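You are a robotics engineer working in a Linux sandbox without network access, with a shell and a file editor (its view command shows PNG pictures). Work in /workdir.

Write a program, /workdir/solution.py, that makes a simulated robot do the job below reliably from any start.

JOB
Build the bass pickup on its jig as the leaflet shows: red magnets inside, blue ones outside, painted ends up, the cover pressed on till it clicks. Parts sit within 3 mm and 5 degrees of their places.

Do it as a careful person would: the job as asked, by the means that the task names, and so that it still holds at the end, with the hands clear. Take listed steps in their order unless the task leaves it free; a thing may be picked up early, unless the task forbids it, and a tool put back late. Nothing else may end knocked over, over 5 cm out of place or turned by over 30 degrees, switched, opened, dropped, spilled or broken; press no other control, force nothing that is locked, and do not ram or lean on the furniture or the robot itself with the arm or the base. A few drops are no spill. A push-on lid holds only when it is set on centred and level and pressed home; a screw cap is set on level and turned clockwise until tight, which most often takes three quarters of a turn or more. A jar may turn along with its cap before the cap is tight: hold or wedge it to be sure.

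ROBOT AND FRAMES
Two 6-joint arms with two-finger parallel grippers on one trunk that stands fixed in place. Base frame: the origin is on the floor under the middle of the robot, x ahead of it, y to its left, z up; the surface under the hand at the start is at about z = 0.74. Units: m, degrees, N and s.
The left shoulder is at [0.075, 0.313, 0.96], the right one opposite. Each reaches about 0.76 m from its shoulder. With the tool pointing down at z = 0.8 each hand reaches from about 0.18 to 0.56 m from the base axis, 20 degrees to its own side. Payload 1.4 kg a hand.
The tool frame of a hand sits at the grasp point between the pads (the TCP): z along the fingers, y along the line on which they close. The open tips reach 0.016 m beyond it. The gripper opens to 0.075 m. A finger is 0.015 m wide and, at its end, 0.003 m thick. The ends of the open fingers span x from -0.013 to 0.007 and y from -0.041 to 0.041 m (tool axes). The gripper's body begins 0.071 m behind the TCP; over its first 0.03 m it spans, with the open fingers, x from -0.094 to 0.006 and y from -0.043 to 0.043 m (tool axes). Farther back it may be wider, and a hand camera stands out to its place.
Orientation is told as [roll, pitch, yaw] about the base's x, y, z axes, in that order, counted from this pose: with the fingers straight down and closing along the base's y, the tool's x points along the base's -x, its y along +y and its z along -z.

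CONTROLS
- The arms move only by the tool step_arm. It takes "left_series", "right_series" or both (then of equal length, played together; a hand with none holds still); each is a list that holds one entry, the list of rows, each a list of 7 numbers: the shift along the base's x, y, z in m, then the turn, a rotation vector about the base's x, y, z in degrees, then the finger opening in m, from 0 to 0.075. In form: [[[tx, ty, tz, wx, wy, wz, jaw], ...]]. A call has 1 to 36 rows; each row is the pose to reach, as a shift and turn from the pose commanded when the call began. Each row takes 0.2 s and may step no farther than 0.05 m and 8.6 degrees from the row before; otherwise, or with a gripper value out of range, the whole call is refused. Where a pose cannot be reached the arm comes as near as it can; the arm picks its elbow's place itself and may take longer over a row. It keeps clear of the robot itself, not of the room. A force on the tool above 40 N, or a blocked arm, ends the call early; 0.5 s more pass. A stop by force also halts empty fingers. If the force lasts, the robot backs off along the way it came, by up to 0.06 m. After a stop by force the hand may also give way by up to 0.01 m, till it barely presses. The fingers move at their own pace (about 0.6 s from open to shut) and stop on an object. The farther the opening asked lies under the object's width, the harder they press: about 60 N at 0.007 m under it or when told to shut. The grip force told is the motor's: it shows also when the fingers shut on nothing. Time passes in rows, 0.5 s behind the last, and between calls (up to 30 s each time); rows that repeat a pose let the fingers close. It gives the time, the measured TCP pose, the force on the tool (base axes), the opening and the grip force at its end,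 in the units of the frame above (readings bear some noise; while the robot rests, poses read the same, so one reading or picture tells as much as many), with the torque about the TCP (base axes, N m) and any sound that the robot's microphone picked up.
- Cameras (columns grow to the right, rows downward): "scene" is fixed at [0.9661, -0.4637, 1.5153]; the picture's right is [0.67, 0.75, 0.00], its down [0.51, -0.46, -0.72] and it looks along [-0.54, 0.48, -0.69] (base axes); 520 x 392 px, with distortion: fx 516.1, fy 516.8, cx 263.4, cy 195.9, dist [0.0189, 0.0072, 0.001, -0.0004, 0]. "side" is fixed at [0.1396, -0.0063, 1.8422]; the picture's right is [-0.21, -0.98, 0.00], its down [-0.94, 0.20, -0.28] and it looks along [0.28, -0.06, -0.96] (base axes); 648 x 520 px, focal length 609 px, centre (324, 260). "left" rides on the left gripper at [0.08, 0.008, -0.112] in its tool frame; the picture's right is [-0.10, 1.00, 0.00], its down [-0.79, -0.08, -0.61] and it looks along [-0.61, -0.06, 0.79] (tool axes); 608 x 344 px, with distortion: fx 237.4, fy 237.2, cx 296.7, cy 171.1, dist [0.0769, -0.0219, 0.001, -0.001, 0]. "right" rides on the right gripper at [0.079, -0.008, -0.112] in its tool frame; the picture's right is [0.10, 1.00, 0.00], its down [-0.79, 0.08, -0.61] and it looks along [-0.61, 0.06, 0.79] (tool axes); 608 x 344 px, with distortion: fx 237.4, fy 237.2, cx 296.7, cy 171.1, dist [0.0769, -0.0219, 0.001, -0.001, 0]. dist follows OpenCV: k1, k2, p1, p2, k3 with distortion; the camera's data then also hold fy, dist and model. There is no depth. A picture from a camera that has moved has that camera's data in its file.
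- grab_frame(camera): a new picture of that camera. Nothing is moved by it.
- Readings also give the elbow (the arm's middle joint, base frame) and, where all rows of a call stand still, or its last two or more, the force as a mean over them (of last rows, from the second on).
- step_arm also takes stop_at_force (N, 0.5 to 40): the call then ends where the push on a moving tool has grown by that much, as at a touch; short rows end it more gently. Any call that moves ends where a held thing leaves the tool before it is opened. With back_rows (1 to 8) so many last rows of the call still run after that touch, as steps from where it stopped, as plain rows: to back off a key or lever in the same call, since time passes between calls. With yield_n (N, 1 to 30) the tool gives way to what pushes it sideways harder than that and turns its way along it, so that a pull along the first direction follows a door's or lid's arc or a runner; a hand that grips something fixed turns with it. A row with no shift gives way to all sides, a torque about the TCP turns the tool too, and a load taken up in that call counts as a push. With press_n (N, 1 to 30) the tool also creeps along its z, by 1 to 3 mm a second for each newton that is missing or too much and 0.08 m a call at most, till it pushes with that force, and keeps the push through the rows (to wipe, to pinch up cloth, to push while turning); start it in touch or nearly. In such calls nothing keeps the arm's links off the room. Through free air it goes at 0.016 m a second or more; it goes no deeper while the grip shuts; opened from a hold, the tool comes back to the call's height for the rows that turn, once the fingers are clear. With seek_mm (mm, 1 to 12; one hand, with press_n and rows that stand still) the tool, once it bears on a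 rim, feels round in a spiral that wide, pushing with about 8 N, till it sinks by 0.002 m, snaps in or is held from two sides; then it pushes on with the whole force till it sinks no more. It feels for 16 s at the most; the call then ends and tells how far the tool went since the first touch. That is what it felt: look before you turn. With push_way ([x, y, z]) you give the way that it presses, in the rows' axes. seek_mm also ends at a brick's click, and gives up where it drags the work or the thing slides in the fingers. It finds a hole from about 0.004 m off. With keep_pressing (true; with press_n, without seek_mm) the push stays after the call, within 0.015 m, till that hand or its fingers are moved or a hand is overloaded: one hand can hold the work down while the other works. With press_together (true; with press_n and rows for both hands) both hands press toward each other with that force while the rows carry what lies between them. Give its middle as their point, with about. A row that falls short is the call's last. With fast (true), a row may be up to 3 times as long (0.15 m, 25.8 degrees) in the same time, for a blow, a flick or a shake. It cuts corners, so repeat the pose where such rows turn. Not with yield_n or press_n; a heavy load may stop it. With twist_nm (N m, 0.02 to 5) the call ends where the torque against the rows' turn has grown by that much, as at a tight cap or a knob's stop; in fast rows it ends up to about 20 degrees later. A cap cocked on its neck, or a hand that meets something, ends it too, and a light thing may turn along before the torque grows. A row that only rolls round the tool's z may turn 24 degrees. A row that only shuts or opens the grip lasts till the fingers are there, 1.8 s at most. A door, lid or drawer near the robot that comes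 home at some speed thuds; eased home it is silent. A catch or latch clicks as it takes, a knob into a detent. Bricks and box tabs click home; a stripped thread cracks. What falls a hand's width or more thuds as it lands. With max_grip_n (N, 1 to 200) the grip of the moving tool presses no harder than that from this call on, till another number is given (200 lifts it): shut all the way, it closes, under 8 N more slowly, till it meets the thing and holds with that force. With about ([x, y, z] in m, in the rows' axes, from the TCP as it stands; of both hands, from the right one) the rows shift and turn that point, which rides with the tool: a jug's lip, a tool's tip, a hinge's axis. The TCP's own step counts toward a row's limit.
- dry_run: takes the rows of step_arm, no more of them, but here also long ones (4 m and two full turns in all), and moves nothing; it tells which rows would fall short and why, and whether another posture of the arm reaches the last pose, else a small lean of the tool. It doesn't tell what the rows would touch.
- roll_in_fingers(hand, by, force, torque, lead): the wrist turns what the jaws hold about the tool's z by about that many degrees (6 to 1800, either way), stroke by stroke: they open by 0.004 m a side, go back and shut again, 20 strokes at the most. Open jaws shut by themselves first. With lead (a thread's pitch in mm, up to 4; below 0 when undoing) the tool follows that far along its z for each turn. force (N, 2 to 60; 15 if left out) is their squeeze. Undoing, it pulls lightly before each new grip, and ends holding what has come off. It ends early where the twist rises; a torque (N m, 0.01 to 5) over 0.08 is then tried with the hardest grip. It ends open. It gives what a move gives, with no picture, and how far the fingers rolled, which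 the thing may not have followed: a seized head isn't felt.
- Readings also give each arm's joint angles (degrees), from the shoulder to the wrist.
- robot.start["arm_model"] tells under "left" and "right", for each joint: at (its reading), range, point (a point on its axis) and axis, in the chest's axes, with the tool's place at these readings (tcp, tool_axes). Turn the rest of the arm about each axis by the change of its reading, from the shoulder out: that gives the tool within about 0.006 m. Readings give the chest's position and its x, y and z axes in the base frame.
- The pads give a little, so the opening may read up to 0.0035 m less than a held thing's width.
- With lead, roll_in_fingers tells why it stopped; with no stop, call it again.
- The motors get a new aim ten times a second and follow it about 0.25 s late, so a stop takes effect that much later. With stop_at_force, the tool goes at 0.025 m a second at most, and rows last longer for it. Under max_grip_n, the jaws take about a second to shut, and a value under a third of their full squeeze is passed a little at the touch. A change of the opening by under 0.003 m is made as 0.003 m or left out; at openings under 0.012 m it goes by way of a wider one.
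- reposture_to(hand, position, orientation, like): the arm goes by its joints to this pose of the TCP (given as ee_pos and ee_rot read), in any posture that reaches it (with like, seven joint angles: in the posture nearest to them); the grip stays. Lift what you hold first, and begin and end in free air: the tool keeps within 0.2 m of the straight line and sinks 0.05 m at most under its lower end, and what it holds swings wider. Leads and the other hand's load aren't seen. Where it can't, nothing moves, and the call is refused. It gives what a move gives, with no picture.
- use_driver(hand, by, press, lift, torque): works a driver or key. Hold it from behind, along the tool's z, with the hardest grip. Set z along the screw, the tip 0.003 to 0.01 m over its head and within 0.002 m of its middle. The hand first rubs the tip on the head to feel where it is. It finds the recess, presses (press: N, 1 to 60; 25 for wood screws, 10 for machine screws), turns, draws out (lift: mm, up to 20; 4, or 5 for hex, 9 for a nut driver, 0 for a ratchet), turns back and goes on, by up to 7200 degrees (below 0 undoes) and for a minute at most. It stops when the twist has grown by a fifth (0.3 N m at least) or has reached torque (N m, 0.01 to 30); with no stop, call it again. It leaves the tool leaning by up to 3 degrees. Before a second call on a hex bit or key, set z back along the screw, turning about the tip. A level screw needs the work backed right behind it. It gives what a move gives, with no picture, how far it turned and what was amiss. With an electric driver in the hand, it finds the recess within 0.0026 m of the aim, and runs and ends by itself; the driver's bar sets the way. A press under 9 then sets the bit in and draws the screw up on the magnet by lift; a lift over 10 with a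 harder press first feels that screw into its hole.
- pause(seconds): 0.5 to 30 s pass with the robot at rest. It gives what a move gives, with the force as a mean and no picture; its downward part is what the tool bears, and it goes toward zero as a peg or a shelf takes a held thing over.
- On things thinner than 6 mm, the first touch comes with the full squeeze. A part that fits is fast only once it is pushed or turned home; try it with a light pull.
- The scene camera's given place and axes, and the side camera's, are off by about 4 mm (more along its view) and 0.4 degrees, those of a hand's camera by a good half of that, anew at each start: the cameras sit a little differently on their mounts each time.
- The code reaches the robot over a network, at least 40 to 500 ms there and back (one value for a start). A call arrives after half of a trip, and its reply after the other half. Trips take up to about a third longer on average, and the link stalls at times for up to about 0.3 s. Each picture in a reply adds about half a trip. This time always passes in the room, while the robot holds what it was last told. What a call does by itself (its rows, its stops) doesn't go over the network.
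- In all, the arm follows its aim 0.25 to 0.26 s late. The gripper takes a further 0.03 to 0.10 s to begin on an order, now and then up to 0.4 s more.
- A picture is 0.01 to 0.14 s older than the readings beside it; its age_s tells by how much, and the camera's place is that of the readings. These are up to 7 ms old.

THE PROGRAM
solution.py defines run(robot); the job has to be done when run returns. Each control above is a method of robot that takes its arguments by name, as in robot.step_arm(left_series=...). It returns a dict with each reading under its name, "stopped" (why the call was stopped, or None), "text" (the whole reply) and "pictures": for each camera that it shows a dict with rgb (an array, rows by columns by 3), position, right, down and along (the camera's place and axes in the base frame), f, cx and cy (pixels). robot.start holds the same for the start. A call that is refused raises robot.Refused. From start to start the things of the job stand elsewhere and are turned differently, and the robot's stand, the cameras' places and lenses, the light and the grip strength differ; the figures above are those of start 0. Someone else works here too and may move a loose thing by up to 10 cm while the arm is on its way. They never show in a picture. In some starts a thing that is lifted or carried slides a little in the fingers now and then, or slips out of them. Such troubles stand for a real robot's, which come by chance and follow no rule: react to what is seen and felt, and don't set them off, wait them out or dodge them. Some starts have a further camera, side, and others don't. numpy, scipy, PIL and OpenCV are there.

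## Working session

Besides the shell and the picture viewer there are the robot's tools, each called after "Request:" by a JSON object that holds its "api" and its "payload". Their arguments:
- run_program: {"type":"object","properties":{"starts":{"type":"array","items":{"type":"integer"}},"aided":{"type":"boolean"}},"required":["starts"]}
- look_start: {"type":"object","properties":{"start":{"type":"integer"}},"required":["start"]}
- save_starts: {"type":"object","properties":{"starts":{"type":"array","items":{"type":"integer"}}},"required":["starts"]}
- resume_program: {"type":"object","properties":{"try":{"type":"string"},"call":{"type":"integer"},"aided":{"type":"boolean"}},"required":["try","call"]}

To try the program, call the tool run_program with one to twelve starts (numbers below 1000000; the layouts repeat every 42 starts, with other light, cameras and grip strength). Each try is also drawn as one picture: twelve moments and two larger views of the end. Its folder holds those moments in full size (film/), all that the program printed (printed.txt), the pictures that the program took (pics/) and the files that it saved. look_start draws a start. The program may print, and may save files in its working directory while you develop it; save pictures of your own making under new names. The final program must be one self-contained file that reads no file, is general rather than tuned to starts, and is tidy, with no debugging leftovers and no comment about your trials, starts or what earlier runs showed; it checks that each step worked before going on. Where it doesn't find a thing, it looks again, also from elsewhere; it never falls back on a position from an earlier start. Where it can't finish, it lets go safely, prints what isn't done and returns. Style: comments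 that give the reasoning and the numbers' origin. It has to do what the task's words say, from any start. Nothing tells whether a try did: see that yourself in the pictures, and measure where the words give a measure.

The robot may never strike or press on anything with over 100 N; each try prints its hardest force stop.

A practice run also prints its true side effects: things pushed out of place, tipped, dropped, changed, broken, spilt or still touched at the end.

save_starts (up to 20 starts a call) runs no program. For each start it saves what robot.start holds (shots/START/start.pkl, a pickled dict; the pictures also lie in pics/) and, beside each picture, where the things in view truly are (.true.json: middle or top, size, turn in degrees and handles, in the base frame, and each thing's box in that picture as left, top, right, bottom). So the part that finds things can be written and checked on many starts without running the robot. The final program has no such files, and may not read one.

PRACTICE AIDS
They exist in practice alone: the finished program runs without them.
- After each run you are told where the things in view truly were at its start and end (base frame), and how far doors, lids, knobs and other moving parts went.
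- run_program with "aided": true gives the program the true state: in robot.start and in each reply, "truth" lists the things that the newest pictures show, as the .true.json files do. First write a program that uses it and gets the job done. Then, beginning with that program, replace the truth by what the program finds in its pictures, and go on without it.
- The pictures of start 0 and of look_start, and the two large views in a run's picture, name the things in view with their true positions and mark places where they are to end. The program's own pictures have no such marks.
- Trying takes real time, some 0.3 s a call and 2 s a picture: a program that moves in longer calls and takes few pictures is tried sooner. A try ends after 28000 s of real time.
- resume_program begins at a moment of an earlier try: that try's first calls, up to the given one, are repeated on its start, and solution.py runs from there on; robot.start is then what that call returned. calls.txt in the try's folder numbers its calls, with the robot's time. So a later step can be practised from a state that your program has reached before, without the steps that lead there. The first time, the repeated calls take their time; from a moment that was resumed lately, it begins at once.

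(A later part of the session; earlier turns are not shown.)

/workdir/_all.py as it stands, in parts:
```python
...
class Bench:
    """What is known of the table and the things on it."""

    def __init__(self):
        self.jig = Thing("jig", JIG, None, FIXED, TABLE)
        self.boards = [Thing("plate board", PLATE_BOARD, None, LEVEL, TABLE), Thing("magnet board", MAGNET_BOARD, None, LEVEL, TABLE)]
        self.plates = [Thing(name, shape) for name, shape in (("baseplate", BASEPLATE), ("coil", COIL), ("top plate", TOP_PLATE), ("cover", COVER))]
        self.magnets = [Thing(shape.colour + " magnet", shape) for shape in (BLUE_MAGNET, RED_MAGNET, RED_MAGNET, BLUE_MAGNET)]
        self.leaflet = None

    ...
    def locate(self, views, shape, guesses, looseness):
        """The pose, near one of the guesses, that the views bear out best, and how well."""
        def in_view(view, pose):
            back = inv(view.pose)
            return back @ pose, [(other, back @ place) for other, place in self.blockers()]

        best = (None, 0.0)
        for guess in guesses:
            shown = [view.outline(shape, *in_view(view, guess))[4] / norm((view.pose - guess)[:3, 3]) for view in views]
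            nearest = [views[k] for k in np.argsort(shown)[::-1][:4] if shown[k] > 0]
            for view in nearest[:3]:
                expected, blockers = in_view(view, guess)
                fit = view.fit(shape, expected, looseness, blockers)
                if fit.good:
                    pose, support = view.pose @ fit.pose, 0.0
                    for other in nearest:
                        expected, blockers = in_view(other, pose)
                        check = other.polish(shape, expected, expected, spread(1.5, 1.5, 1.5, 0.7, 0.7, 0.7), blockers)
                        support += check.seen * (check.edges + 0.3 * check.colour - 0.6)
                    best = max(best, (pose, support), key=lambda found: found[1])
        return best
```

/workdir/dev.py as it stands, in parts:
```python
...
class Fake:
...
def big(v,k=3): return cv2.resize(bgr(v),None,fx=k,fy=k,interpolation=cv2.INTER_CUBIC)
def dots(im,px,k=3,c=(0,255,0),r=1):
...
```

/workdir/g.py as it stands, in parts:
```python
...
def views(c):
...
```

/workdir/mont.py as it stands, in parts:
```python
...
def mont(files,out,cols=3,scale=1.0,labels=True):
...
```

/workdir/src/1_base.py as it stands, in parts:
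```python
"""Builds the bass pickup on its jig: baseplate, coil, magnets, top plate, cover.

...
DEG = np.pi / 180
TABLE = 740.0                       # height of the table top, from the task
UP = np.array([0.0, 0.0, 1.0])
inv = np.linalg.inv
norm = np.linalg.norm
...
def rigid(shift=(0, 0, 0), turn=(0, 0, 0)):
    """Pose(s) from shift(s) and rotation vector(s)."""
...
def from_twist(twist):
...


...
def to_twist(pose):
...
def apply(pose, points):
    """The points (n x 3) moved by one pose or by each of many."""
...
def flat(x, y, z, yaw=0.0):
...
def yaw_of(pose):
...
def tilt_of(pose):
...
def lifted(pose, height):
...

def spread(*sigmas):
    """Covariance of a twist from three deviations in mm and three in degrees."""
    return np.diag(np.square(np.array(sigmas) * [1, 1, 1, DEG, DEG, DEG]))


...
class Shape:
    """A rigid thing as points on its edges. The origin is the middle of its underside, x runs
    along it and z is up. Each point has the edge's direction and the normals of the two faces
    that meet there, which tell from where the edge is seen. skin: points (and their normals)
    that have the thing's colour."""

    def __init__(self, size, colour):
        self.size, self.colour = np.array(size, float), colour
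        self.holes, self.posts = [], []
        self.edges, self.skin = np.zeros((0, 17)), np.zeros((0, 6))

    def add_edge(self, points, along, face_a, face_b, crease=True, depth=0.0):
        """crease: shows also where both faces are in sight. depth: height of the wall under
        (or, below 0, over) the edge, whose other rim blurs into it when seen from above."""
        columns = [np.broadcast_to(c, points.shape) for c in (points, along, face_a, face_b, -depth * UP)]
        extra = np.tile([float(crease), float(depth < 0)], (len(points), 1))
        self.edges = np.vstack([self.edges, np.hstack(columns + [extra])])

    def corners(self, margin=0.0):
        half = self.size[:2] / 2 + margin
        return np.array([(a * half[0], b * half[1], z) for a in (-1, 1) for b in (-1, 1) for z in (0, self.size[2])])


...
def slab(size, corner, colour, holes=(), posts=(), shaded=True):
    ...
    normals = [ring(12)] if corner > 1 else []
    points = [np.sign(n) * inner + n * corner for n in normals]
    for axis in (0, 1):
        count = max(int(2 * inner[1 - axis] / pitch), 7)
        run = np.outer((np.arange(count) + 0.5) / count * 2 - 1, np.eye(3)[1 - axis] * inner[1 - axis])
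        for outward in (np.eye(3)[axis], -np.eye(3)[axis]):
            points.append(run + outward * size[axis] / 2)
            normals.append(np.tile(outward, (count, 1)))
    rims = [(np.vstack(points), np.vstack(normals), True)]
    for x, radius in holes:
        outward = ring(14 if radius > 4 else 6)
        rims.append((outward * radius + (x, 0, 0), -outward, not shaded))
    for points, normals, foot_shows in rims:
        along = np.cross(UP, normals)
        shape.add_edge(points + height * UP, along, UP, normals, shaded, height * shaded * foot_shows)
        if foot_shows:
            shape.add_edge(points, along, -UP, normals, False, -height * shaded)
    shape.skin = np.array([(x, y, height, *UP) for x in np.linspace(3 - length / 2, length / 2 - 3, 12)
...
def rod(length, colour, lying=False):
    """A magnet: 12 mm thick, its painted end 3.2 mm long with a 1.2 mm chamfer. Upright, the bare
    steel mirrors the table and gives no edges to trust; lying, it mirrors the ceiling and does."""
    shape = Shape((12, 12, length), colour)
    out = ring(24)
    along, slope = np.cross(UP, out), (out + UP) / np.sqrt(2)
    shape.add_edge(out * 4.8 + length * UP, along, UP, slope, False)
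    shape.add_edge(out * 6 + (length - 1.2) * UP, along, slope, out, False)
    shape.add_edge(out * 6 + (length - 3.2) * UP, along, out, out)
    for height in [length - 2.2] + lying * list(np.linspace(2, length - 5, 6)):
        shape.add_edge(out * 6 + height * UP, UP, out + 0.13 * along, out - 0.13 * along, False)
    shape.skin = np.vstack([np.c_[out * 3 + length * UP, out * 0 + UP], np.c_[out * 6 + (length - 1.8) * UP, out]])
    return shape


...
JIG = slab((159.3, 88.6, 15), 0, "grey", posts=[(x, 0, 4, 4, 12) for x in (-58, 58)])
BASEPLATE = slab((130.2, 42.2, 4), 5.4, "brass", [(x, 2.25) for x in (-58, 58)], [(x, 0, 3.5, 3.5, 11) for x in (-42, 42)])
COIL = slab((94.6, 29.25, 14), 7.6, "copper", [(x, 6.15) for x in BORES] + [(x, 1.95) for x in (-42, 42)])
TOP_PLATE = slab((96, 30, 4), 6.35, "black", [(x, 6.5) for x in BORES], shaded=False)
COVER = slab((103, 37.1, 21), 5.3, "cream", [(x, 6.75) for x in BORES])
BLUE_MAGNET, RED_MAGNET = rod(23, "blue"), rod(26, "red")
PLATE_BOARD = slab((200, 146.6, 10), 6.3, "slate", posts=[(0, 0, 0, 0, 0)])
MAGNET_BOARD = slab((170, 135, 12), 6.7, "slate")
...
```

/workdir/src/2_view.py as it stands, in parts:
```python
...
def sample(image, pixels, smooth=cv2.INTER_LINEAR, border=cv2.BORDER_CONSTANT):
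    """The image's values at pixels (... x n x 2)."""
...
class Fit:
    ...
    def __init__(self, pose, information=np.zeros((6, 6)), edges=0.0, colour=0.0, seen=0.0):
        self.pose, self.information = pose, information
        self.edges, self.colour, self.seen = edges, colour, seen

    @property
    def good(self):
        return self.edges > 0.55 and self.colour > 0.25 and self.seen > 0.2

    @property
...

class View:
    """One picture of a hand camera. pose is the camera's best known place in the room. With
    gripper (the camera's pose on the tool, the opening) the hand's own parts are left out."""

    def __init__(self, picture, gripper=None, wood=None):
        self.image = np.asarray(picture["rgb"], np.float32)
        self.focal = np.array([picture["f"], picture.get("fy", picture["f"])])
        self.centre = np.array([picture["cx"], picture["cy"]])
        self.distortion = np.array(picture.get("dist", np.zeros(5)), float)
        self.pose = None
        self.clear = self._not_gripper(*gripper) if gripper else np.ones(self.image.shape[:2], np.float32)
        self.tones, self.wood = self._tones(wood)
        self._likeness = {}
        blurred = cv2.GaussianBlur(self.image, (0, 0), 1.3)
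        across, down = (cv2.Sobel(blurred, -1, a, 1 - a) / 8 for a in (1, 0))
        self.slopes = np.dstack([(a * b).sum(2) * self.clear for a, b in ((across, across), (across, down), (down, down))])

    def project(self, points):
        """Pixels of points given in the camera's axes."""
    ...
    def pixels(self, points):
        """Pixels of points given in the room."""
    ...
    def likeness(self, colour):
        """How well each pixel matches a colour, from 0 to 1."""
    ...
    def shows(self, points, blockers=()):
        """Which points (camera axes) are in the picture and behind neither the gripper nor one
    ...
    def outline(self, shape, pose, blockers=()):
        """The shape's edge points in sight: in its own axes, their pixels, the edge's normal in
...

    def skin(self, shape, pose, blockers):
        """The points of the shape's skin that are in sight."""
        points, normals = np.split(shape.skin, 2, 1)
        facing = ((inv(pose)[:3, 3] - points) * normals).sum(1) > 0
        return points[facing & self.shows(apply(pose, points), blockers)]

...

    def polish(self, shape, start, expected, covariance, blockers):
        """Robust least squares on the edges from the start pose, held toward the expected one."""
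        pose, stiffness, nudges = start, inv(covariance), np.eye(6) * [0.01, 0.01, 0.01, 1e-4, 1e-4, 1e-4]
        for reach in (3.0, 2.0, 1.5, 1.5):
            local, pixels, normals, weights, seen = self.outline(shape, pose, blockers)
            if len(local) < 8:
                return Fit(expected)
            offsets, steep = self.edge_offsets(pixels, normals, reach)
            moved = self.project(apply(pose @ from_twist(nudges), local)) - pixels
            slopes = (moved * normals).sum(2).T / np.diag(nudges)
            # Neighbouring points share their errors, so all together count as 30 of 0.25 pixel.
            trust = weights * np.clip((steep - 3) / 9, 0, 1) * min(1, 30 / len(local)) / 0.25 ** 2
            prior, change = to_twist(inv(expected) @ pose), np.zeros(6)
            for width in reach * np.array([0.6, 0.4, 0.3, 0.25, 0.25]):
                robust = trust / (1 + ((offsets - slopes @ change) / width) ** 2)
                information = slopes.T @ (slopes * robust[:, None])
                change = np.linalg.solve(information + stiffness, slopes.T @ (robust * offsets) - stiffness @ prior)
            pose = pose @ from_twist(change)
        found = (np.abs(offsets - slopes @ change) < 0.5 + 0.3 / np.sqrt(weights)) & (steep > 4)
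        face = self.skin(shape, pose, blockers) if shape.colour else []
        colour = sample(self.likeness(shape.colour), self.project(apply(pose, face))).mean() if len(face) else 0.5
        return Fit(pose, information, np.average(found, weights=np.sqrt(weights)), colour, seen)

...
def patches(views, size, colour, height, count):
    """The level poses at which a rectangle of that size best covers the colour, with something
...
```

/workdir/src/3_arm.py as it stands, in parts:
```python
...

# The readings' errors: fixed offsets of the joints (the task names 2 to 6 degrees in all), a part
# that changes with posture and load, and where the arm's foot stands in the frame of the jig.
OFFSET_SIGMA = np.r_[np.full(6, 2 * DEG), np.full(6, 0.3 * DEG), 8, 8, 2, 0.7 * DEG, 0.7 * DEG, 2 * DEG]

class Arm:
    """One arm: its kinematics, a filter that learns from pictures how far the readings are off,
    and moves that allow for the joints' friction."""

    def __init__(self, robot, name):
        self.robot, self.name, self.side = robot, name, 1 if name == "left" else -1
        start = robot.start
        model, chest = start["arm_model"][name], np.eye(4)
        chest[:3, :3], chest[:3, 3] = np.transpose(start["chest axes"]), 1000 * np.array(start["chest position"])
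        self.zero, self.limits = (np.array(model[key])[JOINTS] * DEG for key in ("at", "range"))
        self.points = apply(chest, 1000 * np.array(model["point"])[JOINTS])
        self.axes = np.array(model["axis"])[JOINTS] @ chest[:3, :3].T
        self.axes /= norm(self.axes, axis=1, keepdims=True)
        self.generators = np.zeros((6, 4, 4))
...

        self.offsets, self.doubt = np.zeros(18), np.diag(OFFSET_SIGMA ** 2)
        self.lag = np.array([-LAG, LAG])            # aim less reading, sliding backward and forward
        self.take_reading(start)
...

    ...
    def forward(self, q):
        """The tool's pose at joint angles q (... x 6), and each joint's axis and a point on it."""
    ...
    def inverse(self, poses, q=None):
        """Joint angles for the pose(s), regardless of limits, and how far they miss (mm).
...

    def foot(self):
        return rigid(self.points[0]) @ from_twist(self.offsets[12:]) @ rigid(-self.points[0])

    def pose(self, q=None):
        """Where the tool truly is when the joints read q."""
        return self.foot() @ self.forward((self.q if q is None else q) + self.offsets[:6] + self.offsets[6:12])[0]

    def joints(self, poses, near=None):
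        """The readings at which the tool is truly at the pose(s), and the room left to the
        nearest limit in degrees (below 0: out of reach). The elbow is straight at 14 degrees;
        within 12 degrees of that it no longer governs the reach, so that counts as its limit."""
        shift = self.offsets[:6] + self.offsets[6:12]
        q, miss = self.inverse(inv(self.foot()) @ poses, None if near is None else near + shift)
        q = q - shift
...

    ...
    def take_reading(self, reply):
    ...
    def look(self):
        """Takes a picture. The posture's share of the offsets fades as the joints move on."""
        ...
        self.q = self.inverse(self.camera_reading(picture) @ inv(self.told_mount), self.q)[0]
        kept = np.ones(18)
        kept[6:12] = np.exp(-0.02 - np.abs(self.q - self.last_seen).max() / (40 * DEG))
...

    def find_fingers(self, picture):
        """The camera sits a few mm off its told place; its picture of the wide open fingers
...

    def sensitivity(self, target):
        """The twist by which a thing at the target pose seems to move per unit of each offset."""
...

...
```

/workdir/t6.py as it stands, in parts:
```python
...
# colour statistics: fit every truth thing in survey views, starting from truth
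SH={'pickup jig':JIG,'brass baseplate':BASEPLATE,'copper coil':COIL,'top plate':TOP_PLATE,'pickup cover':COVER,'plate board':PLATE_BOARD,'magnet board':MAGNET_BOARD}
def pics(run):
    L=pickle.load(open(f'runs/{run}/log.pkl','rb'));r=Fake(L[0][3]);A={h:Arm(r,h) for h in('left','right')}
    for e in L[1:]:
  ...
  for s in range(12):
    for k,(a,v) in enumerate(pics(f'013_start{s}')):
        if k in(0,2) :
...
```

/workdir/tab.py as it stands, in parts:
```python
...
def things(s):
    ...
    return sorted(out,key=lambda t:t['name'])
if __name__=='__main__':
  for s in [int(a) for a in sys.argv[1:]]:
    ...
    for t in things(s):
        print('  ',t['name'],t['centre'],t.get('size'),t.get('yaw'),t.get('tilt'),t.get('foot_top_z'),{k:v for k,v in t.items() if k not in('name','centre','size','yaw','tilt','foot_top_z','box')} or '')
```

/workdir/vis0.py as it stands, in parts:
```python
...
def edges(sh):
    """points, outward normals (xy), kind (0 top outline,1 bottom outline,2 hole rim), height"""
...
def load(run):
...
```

View /workdir/v/s1.png

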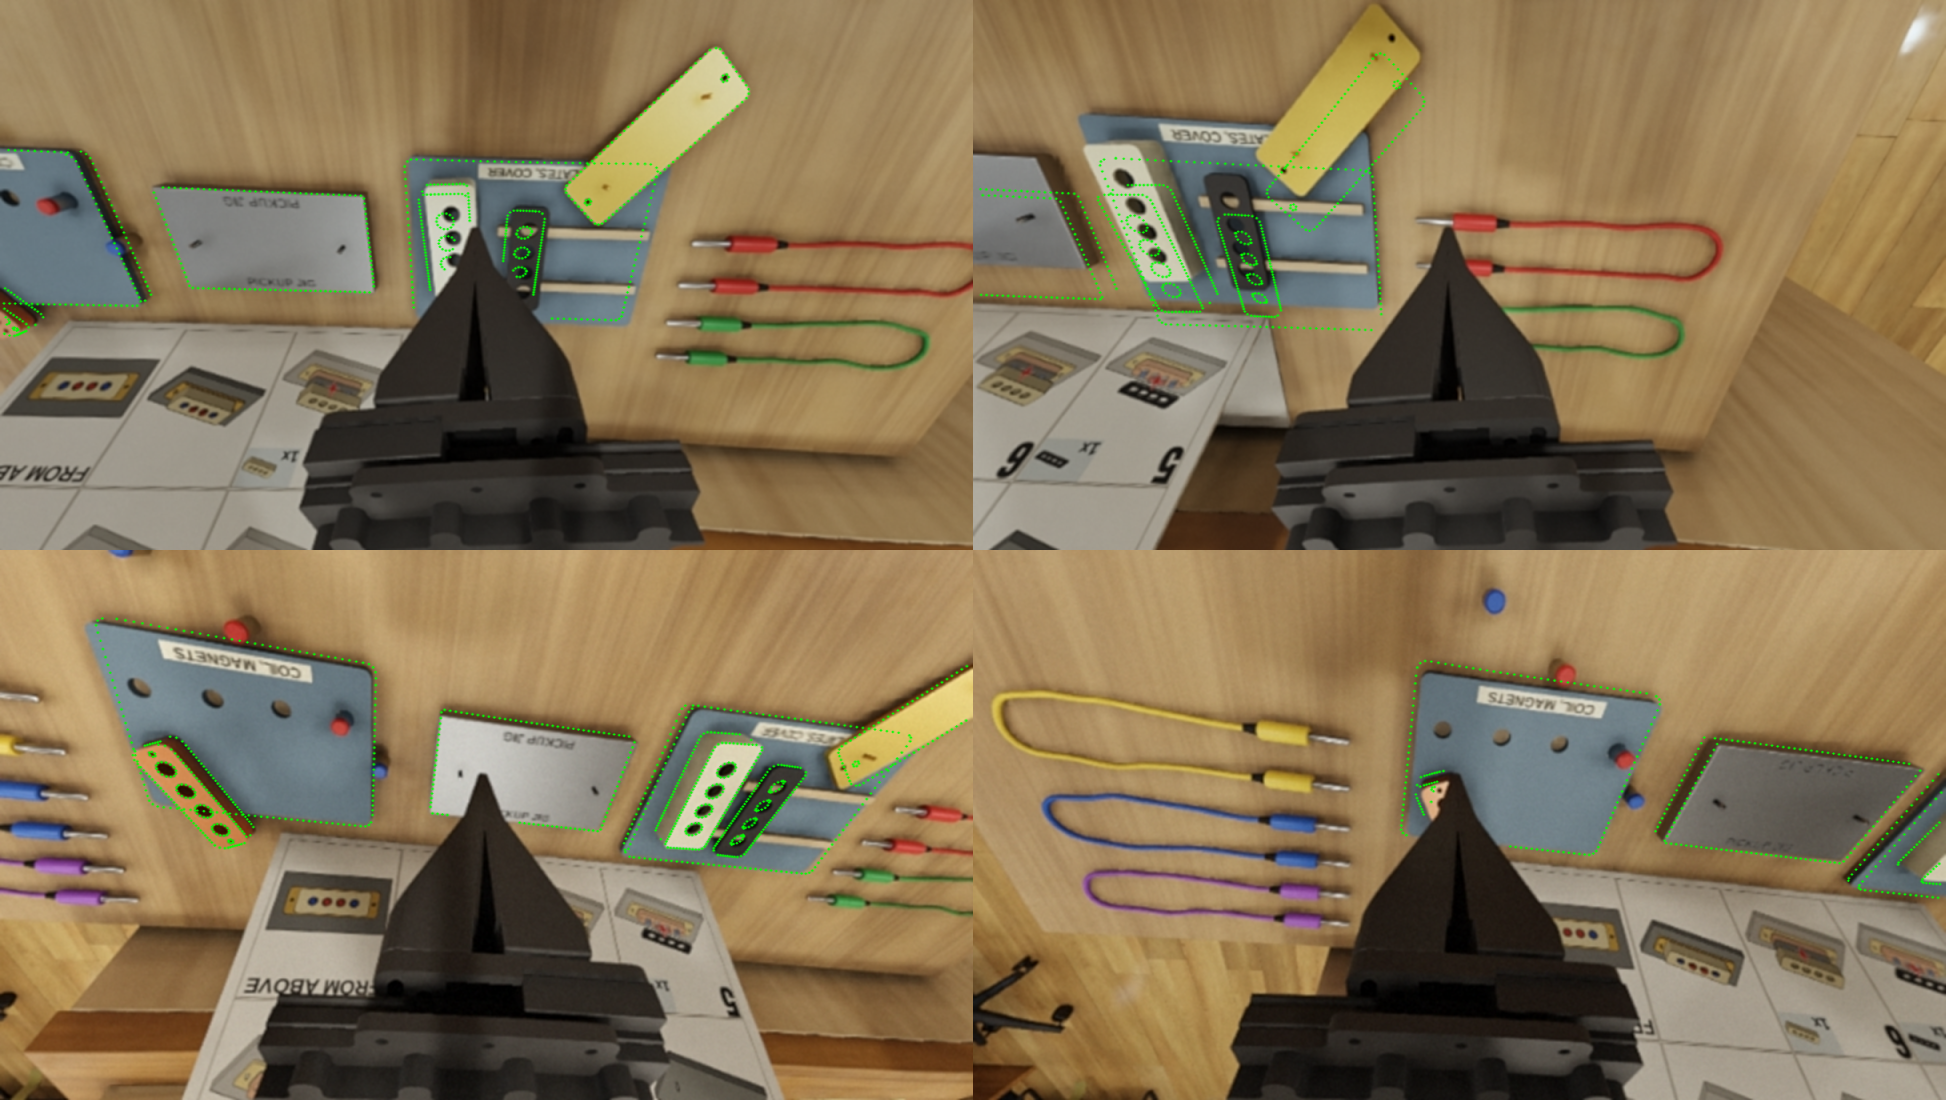

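View /workdir/v/s2.png

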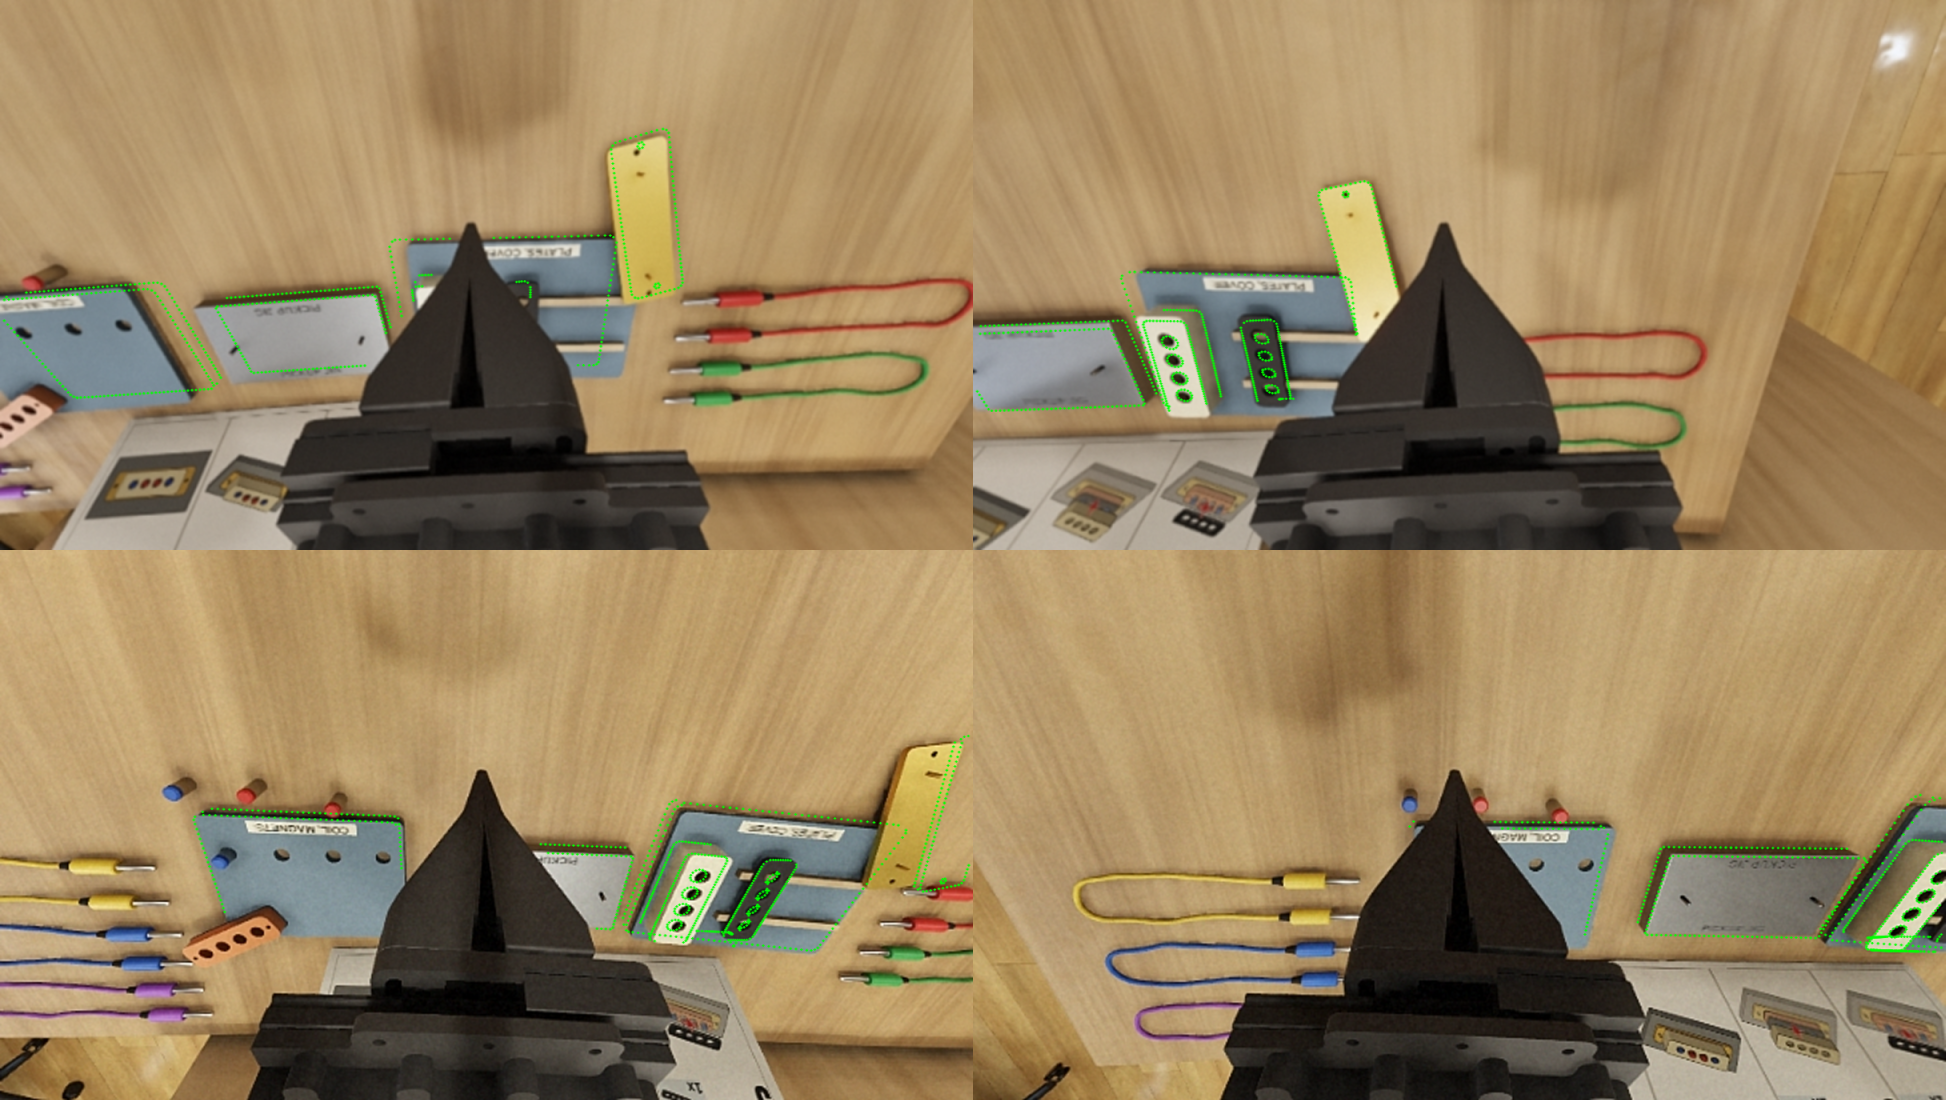

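```bash
cd /workdir; python3 - <<'E'
s=open('src/1_base.py').read()
s=s.replace('''def spread(*sigmas):''','''def carried(source, target):
    """The matrix that turns a twist of the source pose into that of a target fixed to it."""
    relative = inv(target) @ source
    turn = relative[:3, :3]
    return np.block([[turn, np.cross(relative[:3, 3], turn.T).T], [np.zeros((3, 3)), turn]])


def spread(*sigmas):''')
s=s.replace('''skin: points (and their normals)
    that have the thing's colour."""''','''skin: points, with normals, that
    have the thing's colour; halo: points just outside its outline, which should not."""''')
s=s.replace("self.edges, self.skin = np.zeros((0, 17)), np.zeros((0, 6))","self.edges, self.skin, self.halo = np.zeros((0, 17)), np.zeros((0, 6)), np.zeros((0, 6))")
s=s.replace('''    rims = [(np.vstack(points), np.vstack(normals), True)]
''','''    points, normals = np.vstack(points), np.vstack(normals)
    shape.halo = np.vstack([np.c_[points + margin * normals + z * UP, way * normals][start::4]
                            for margin, start in ((3, 0), (9, 2)) for z, way in ((0, 1), (height, -1))])
    rims = [(points, normals, True)]
''')
s=s.replace('''np.c_[out * 6 + (length - 1.8) * UP, out]])
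''','''np.c_[out * 6 + (length - 1.8) * UP, out]])
    shape.halo = np.vstack([np.c_[out * 8 + (length - 6) * UP, out], np.c_[out * 8 + length * UP, -out]])
''')
open('src/1_base.py','w').write(s)

s=open('src/2_view.py').read()
a=s.index("    def skin(");b=s.index("    def polish(")
s=s[:a]+'''    def facing(self, surface, pose, blockers):
        """Those of the points (with normals) that are in sight."""
        points, normals = np.split(surface, 2, 1)
        return points[(((inv(pose)[:3, 3] - points) * normals).sum(1) > 0) & self.shows(apply(pose, points), blockers)]

    def colour_at(self, colour, poses, points):
        if colour is None or len(points) == 0:
            return 0.5
        return sample(self.likeness(colour), self.project(apply(poses, points))).mean(-1)

    def search(self, shape, pose, covariance, blockers):
        """The pose, within the covariance, that best fits the patch of colour and the blurred
        edges. Found by drawing many poses and narrowing in on the best of them. The colour
        pulls from afar and so leads at first; the edges are more exact and take over."""
        random = np.random.default_rng(0)
        mean, scatter, stiffness = np.zeros(6), 1.5 * covariance, inv(covariance)
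        for count, lead in zip((900, 600, 500, 400, 300, 300, 250, 200, 200, 150, 150, 150), np.linspace(1, 0.2, 12)):
            middle = pose @ from_twist(mean)
            local, _, normals, _, _ = self.outline(shape, middle, blockers)
            if len(local) < 8:
                break
            local, (across, down) = local[::1 + len(local) // 110], normals[::1 + len(local) // 110].T
            twists = mean + random.standard_normal((count, 6)) @ np.linalg.cholesky(scatter).T
            poses = pose @ from_twist(twists)
            slopes = sample(self.slopes, self.project(apply(poses, local)))
            steep = np.sqrt(np.abs(slopes[..., 0] * across ** 2 + 2 * slopes[..., 1] * across * down + slopes[..., 2] * down ** 2))
            inside, outside = (self.colour_at(shape.colour, poses, self.facing(surface, middle, blockers))
                               for surface in (shape.skin, shape.halo))
            scores = (steep / (steep + 8)).mean(1) + lead * (inside - outside) - 0.004 * ((twists @ stiffness) * twists).sum(1)
            best = twists[np.argsort(-scores)[:max(count // 20, 20)]]
            mean, scatter = best.mean(0), 0.75 * np.cov(best.T) + 0.25 * scatter
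        return pose @ from_twist(mean)

'''+s[b:]
s=s.replace('''        face = self.skin(shape, pose, blockers) if shape.colour else []
        colour = sample(self.likeness(shape.colour), self.project(apply(pose, face))).mean() if len(face) else 0.5
''','''        colour = self.colour_at(shape.colour, pose, self.facing(shape.skin, pose, blockers))
''')
s=s.replace('''class View:
''','''class Placed:
    """Something that has a pose in the room."""
    pose = None

    def nudge(self, twist):
        self.pose = self.pose @ from_twist(twist)


class View(Placed):
''').replace("        self.pose = None\n        self.clear","        self.clear")
open('src/2_view.py','w').write(s)

s=open('src/3_arm.py').read()
a=s.index("# The readings' errors");b=s.index("class Arm:")
s=s[:a]+'''
class Offsets:
    """What is to be added to the readings of six joints."""

    def __init__(self, sigma):
        self.values, self.covariance = np.zeros(6), np.eye(6) * sigma ** 2

    def nudge(self, change):
        self.values = self.values + change


'''+s[b:]
s=s.replace('''    """One arm: its kinematics, a filter that learns from pictures how far the readings are off,
    and moves that allow for the joints' friction."""

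    def __init__(self, robot, name):
        self.robot, self.name, self.side = robot, name, 1 if name == "left" else -1''','''    """One arm: its kinematics, its camera, and moves that allow for the joints' friction."""

    def __init__(self, robot, name, belief):
        self.robot, self.name, self.belief, self.side = robot, name, belief, 1 if name == "left" else -1''')
s=s.replace('''        self.offsets, self.doubt = np.zeros(18), np.diag(OFFSET_SIGMA ** 2)
''','''        # The task names errors of 2 to 6 degrees in all; a small share of them changes with posture.
        self.bias, self.sag = Offsets(2 * DEG), Offsets(0.3 * DEG)
        for offsets in (self.bias, self.sag):
            belief.add(offsets, offsets.covariance)
''')
a=s.index("    def foot(self):");b=s.index("    def joints(")
s=s[:a]+'''    def pose(self, q=None):
        """Where the tool truly is when the joints read q."""
        return self.forward((self.q if q is None else q) + self.bias.values + self.sag.values)[0]

    def rates(self, target):
        """The twist of a pose that rides with the tool, per unit turn of each joint."""
        _, axes, points = self.forward(self.q + self.bias.values + self.sag.values)
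        return np.hstack([np.cross(axes, target[:3, 3] - points) @ target[:3, :3], axes @ target[:3, :3]]).T

'''+s[b:]
s=s.replace("shift = self.offsets[:6] + self.offsets[6:12]","shift = self.bias.values + self.sag.values").replace("self.inverse(inv(self.foot()) @ poses,","self.inverse(poses,")
a=s.index("        kept = np.ones(18)");b=s.index("    def find_fingers")
s=s[:a]+'''        self.belief.fade(self.sag, np.exp(-0.01 - np.abs(self.q - self.last_seen).max() / (40 * DEG)))
        self.find_fingers(picture)
        view = View(picture, (self.mount, self.gap), self.wood)
        view.pose, self.wood, self.last_seen = self.pose() @ self.mount, view.wood, self.q.copy()
        rates = self.rates(view.pose)
        self.belief.add(view, spread(0.3, 0.3, 0.3, 0.07, 0.07, 0.07), (self.bias, rates), (self.sag, rates))
        return view

'''+s[b:]
s=s[:s.index("    def sensitivity")].rstrip()+"\n"
open('src/3_arm.py','w').write(s)
E
cat > src/2b_belief.py <<'E'


# ---------------------------------------------------------------- what is believed

class Belief:
    """One Kalman filter over all that is in doubt: the joints' offsets, the things' poses and
    the cameras' poses in the pictures still in use. Each such item has six numbers and a method
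    nudge. Whatever is measured in a picture thus also corrects the arm that took it."""

    def __init__(self):
        self.items, self.doubt = [], np.zeros((0, 0))

    def slots(self, item):
        return 6 * self.items.index(item) + np.arange(6)

    def rates(self, *sources):
        rates = np.zeros((6, len(self.doubt)))
        for item, block in sources:
            rates[:, self.slots(item)] = block
        return rates

    def drop(self, item):
        if item in self.items:
            self.doubt = np.delete(np.delete(self.doubt, self.slots(item), 0), self.slots(item), 1)
            self.items.remove(item)

    def add(self, item, covariance, *sources):
        """Takes in an item with a doubt of its own and that of its sources (item, rates)."""
        self.drop(item)
        rates = self.rates(*sources)
        shared = rates @ self.doubt
        self.doubt = np.block([[self.doubt, shared.T], [shared, shared @ rates.T + covariance]])
        self.items.append(item)

    def loosen(self, item, covariance):
        self.doubt[np.ix_(self.slots(item), self.slots(item))] += covariance

    def fade(self, offsets, kept):
        offsets.values = offsets.values * kept
        self.doubt[self.slots(offsets)] *= kept
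        self.doubt[:, self.slots(offsets)] *= kept
        self.loosen(offsets, offsets.covariance * (1 - kept ** 2))

    def between(self, view, thing):
        """How the thing's pose in the view depends on all items, and its covariance. To that
        comes what a fit is off by however sharp the picture, more so from afar."""
        rates = self.rates((thing, np.eye(6)), (view, -carried(view.pose, thing.pose)))
        distance = norm((view.pose - thing.pose)[:3, 3])
        return rates, rates @ self.doubt @ rates.T + spread(0.1, 0.1, 0.2, 0.3, 0.15, 0.1) * (distance / 150) ** 2

    def learn(self, view, thing, fit):
        """Takes in a fit that was held toward the expected pose with the covariance above."""
        rates, covariance = self.between(view, thing)
        gain, rest = self.doubt @ rates.T, fit.pose
        for _ in range(2):          # twice, as large turns are not quite linear
            weighed = np.linalg.solve(covariance, to_twist(inv(thing.pose) @ view.pose @ rest))
            for item, change in zip(self.items, (gain @ weighed).reshape(-1, 6)):
                item.nudge(change)
            rest = rest @ from_twist((rates @ gain - covariance) @ weighed)
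        self.doubt -= gain @ fit.information @ inv(covariance @ fit.information + np.eye(6)) @ gain.T
        self.doubt = (self.doubt + self.doubt.T) / 2
E
cat > src/4_world.py <<'E'


# ---------------------------------------------------------------- the things on the table

# How far a thing may be from where it is put down in the belief (x, y, z in mm, then degrees).
ANYWHERE_LEVEL = spread(40, 40, 0.2, 0.05, 0.05, 15)
GUESSED_LEVEL = spread(7, 7, 0.3, 0.2, 0.2, 5)          # from its patch of colour alone
GUESSED_LEANING = spread(7, 7, 6, 12, 10, 7)            # likewise, and perhaps propped on an edge
SEATED = spread(0.25, 0.25, 0.2, 0.3, 0.1, 0.25)        # the play of a part on its pins


class Thing(Placed):
    def __init__(self, name, shape):
        self.name, self.shape = name, shape


class Bench:
    """What is known of the table and the things on it."""

    def __init__(self):
        self.belief = Belief()
        self.jig = Thing("jig", JIG)
        self.boards = [Thing("plate board", PLATE_BOARD), Thing("magnet board", MAGNET_BOARD)]
        self.plates = [Thing(name, shape) for name, shape in (("baseplate", BASEPLATE), ("coil", COIL), ("top plate", TOP_PLATE), ("cover", COVER))]
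        self.magnets = [Thing(shape.colour + " magnet", shape) for shape in (BLUE_MAGNET, RED_MAGNET, RED_MAGNET, BLUE_MAGNET)]
        self.leaflet = None

    def known(self):
        return [thing for thing in [self.jig] + self.boards + self.plates + self.magnets if thing.pose is not None]

    def put(self, thing, pose, covariance, beside=None):
        """Notes a thing at a pose that is known, within the covariance, relative to another."""
        sources = [(beside, carried(beside.pose, pose))] if beside else []
        thing.pose = pose
        self.belief.add(thing, covariance, *sources)

    def forget(self, thing):
        thing.pose = None
        self.belief.drop(thing)

    def blockers(self, view, but=None):
        return [(thing.shape, inv(view.pose) @ thing.pose) for thing in self.known() if thing is not but]

    def measure(self, view, thing, start=None, slack=np.zeros((6, 6))):
        """Measures a thing and learns from it, if it is found where it may be; returns the fit.
        start: where in the camera it was sighted. slack: how far it may have been moved."""
        expected, blockers = inv(view.pose) @ thing.pose, self.blockers(view, thing)
        covariance = self.belief.between(view, thing)[1] + slack
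        if start is None:
            fit = view.fit(thing.shape, expected, covariance, blockers)
        else:
            fit = view.polish(thing.shape, start, expected, covariance, blockers)
        surprise = to_twist(inv(expected) @ fit.pose)
        fit.surprise = surprise @ np.linalg.solve(covariance, surprise)
        if fit.good:
            self.belief.loosen(thing, slack)
            self.belief.learn(view, thing, fit)
        return fit

    def sight(self, view, thing):
        """Looks for the jig or a board all over a picture whose camera may be degrees off. The
        patch of colour gives the direction to it well, but not the distance."""
        shape, fits = thing.shape, []
        for top in patches([view], shape.size, shape.colour, TABLE + shape.size[2], 3):
            guess = inv(view.pose) @ lifted(top, -shape.size[2])
            away = np.r_[inv(guess)[:3, 3], 0, 0, 0]
            fits.append(view.fit(shape, guess, spread(5, 5, 2, 3, 3, 5) + np.outer(away, away) * 0.06 ** 2))
        for fit in sorted(fits, key=lambda fit: -fit.merit):
            pose = view.pose @ fit.pose
            if thing.pose is None and fit.edges > 0.7 and fit.colour > 0.5 and fit.seen > 0.6:
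                self.put(thing, flat(*pose[:2, 3], TABLE, yaw_of(pose)), ANYWHERE_LEVEL)
            if thing.pose is not None and fit.good:
                half_turn = rigid(turn=(0, 0, np.pi * (pose[:3, 0] @ thing.pose[:3, 0] < 0)))
                if self.measure(view, thing, fit.pose @ half_turn).good:
                    return True
        return False

    def locate(self, views, shape, guesses, covariance):
        """The pose, near one of the guesses, that the views bear out best, and how well."""
        best = (None, 0.0)
        for guess in guesses:
            shown = [view.outline(shape, inv(view.pose) @ guess)[4] / norm((view.pose - guess)[:3, 3]) for view in views]
            nearest = [views[k] for k in np.argsort(shown)[::-1][:4] if shown[k] > 0]
            for view in nearest[:3]:
                fit = view.fit(shape, inv(view.pose) @ guess, covariance, self.blockers(view))
                if fit.good:
                    pose, support = view.pose @ fit.pose, 0.0
                    for other in nearest:
                        expected = inv(other.pose) @ pose
                        check = other.polish(shape, expected, expected, spread(1.5, 1.5, 1.5, 0.7, 0.7, 0.7), self.blockers(other))
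                        support += check.seen * (check.edges + 0.3 * check.colour - 0.6)
                    best = max(best, (pose, support), key=lambda found: found[1])
        return best
E
python3 - <<'E'
s=open('/workdir/src/2_view.py').read()
s=s.replace('''        self.edges, self.colour, self.seen = edges, colour, seen
''','''        self.edges, self.colour, self.seen = edges, colour, seen
        self.surprise = 0.0         # squared deviations from the expected pose, if there is one
''').replace("self.seen > 0.2\n","self.seen > 0.2 and self.surprise < 50\n")
open('/workdir/src/2_view.py','w').write(s)
E
cat > t7.py <<'E'
from dev import *
from tab import things
SH={'pickup jig':JIG,'brass baseplate':BASEPLATE,'copper coil':COIL,'top plate':TOP_PLATE,'pickup cover':COVER,'plate board':PLATE_BOARD,'magnet board':MAGNET_BOARD}
def pics(run,B):
    L=pickle.load(open(f'runs/{run}/log.pkl','rb'));r=Fake(L[0][3]);A={h:Arm(r,h,B.belief) for h in('left','right')};B.A=A
    for e in L[1:]:
        if e[0]=='pic':
            if e[1] not in A: continue
            r.grab_frame=lambda camera:e[3]
            yield A[e[1]],A[e[1]].look()
        else:
            for a in A.values():a.take_reading(e[3])
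def draw(v,ths,k=2):
    im=big(v,k)
    for t in ths:
        l,p,n,w,_=v.outline(t.shape,inv(v.pose)@t.pose);dots(im,p,k)
    return im
om=Bench.measure
def lm(self,view,thing,*a,**k):
    f=om(self,view,thing,*a,**k)
    if f.seen>0.2 and VERB: print(f'   {thing.name[:12]} e{f.edges:.2f} c{f.colour:.2f} s{f.seen:.2f} z{f.surprise:.0f}',end='')
    return f
Bench.measure=lm;VERB=True
def survey(s):
    B=Bench();V=[]
    for a,v in pics(f'013_start{s}',B):
        for t in [B.jig]+B.boards: B.sight(v,t)
        if VERB:print()
        V.append(v)
    for t in B.plates:
        g=[lifted(g,-t.shape.size[2]) for g in patches(V,t.shape.size,t.shape.colour,TABLE+11+t.shape.size[2],3)]
        P,sc=B.locate(V,t.shape,g,GUESSED_LEANING)
        if P is not None:
            B.put(t,P,spread(2,2,3,6,4,3),B.jig)
            for v in V:B.measure(v,t)
        if VERB:print(' ',round(sc,2))
    return B,V
if __name__=='__main__':
 for s in [int(a) for a in sys.argv[1:]]:
    t0=time.time();B,V=survey(s)
    for t in B.known():
        tr=[x for x in things(s) if SH.get(x['name']) is t.shape]
        print(t.name,t.pose[:3,3].round(1),round(yaw_of(t.pose)/DEG),round(tilt_of(t.pose)/DEG),[(x['centre'],x['yaw'],x['tilt'],x['foot_top_z'][0]) for x in tr])
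    print(s,time.time()-t0,[a.bias.values/DEG for a in B.A.values()])
    mont([draw(v,B.known()) for v in V],f'v/s{s}.png',2,.8)
E
python3 t7.py 1 2
```

```text
Traceback (most recent call last):
  File "/workdir/t7.py", line 40, in <module>
    t0=time.time();B,V=survey(s)
                       ~~~~~~^^^
  File "/workdir/t7.py", line 26, in survey
    for a,v in pics(f'013_start{s}',B):
               ~~~~^^^^^^^^^^^^^^^^^^^
  File "/workdir/t7.py", line 5, in pics
    L=pickle.load(open(f'runs/{run}/log.pkl','rb'));r=Fake(L[0][3]);A={h:Arm(r,h,B.belief) for h in('left','right')};B.A=A
                                                                         ~~~^^^^^^^^^^^^^^
  File "/workdir/_all.py", line 607, in __init__
    self.find_fingers(start["pictures"][name])
    ~~~~~~~~~~~~~~~~~^^^^^^^^^^^^^^^^^^^^^^^^^
  File "/workdir/_all.py", line 690, in find_fingers
    fit = View(picture).fit(finger_shape(self.gap), inv(self.mount), spread(2.5, 2.5, 2.5, 0.1, 0.1, 0.1))
  File "/workdir/_all.py", line 444, in fit
    near = self.polish(shape, expected, expected, covariance, blockers)
  File "/workdir/_all.py", line 439, in polish
    colour = self.colour_at(shape.colour, pose, self.facing(shape.skin, pose, blockers))
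                                                ~~~~~~~~~~~^^^^^^^^^^^^^^^^^^^^^^^^^^^^
  File "/workdir/_all.py", line 390, in facing
    return points[(((inv(pose)[:3, 3] - points) * normals).sum(1) > 0) & self.shows(apply(pose, points), blockers)]
                                                                         ~~~~~~~~~~^^^^^^^^^^^^^^^^^^^^^^^^^^^^^^^
  File "/workdir/_all.py", line 342, in shows
    shown = (sample(self.clear, self.project(points)) > 0.99) & (points[:, 2] > 30)
             ~~~~~~^^^^^^^^^^^^^^^^^^^^^^^^^^^^^^^^^^
  File "/workdir/_all.py", line 238, in sample
    grid = np.clip(pixels, -99, 9999).astype(np.float32).reshape(-1, pixels.shape[-2], 2)
ValueError: cannot reshape array of size 0 into shape (0,2)
```

```bash
cd /workdir; python3 - <<'E'
s=open('src/2_view.py').read()
s=s.replace('''    grid = np.clip(pixels''','''    if pixels.size == 0:
        return np.zeros(pixels.shape[:-1] + image.shape[2:])
    grid = np.clip(pixels''')
open('src/2_view.py','w').write(s)
E
python3 t7.py 1 2
```

```text
   jig e1.00 c1.00 s1.00 z1
   jig e0.81 c1.00 s0.54 z11
   jig e0.93 c1.00 s0.90 z7   plate board e0.64 c0.55 s1.00 z44   magnet board e0.74 c0.58 s0.51 z1
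   jig e0.91 c0.97 s1.00 z46   plate board e0.60 c0.51 s0.58 z37   magnet board e0.88 c0.71 s0.85 z481   magnet board e0.23 c0.52 s0.55 z2
   baseplate e1.00 c0.52 s1.00 z0   baseplate e0.98 c0.89 s1.00 z4   baseplate e0.98 c0.78 s0.67 z57  1.05
   coil e0.97 c0.83 s1.00 z0  0.58
   top plate e0.92 c0.93 s0.73 z19   top plate e0.92 c0.84 s1.00 z9   top plate e0.80 c0.94 s1.00 z46  1.07
   cover e0.94 c0.99 s0.54 z0   cover e0.95 c1.00 s1.00 z1   cover e0.96 c1.00 s1.00 z5  1.69
jig [487.4 -42.1 740.3] 93 0 [([0.47, -0.05, 0.753], -90.0, 0, 0.74)]
plate board [ 502.6 -265.7  739.7] -87 0 [([0.47, 0.165, 0.748], -90.0, 0, 0.74)]
magnet board [ 504.2 -276.4  740. ] -87 0 []
baseplate [386.5 250.1 746.8] -41 8 [([0.381, 0.245, 0.756], 137.0, 8, 0.74)]
coil [ 546.5 -304.8  768.6] 29 4 [([0.52, -0.31, 0.759], 25.0, 0, 0.752)]
top plate [483.9 171.  755.2] 2 3 [([0.477, 0.162, 0.759], 0.0, 0, 0.757)]
cover [471.6 110.7 750.4] 6 1 [([0.462, 0.102, 0.76], -176.0, 0, 0.75)]
1 8.898613452911377 [array([-3.35,  1.9 , -2.5 ,  0.55, -2.8 ,  5.01]), array([ 3.02,  0.6 , -4.73, -1.74,  2.28, -1.59])]
   jig e0.89 c0.99 s0.87 z8   magnet board e0.90 c0.50 s0.80 z2
   jig e0.92 c0.99 s0.81 z5
   jig e1.00 c1.00 s0.42 z2   magnet board e0.95 c0.64 s0.64 z3
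   jig e0.95 c0.94 s1.00 z8   magnet board e0.90 c0.47 s0.41 z1
   baseplate e1.00 c0.91 s1.00 z4   baseplate e1.00 c0.43 s0.72 z11   baseplate e0.99 c0.64 s1.00 z3  1.65
  0.0
   top plate e0.76 c0.93 s0.90 z4   top plate e0.81 c0.98 s1.00 z28  1.02
   cover e0.93 c1.00 s0.91 z1   cover e1.00 c1.00 s0.94 z6   cover e1.00 c0.99 s0.84 z3  1.9
jig [557.3 -39.4 740. ] -87 0 []
magnet board [ 566.5 -254.5  740. ] -88 0 []
baseplate [457.9 265.2 748.3] 11 7 [([0.482, 0.254, 0.756], -171.0, 7, 0.74)]
top plate [548.9 167.2 755.4] -1 1 [([0.569, 0.154, 0.759], -3.0, 0, 0.757)]
cover [546.7  95.7 748.9] -1 1 [([0.565, 0.084, 0.76], -3.0, 0, 0.75)]
2 8.284948587417603 [array([-2.98,  0.27,  0.57,  4.84, -1.33, -0.14]), array([ 0.36, -0.31,  0.21,  0.36, -0.64,  0.71])]
```

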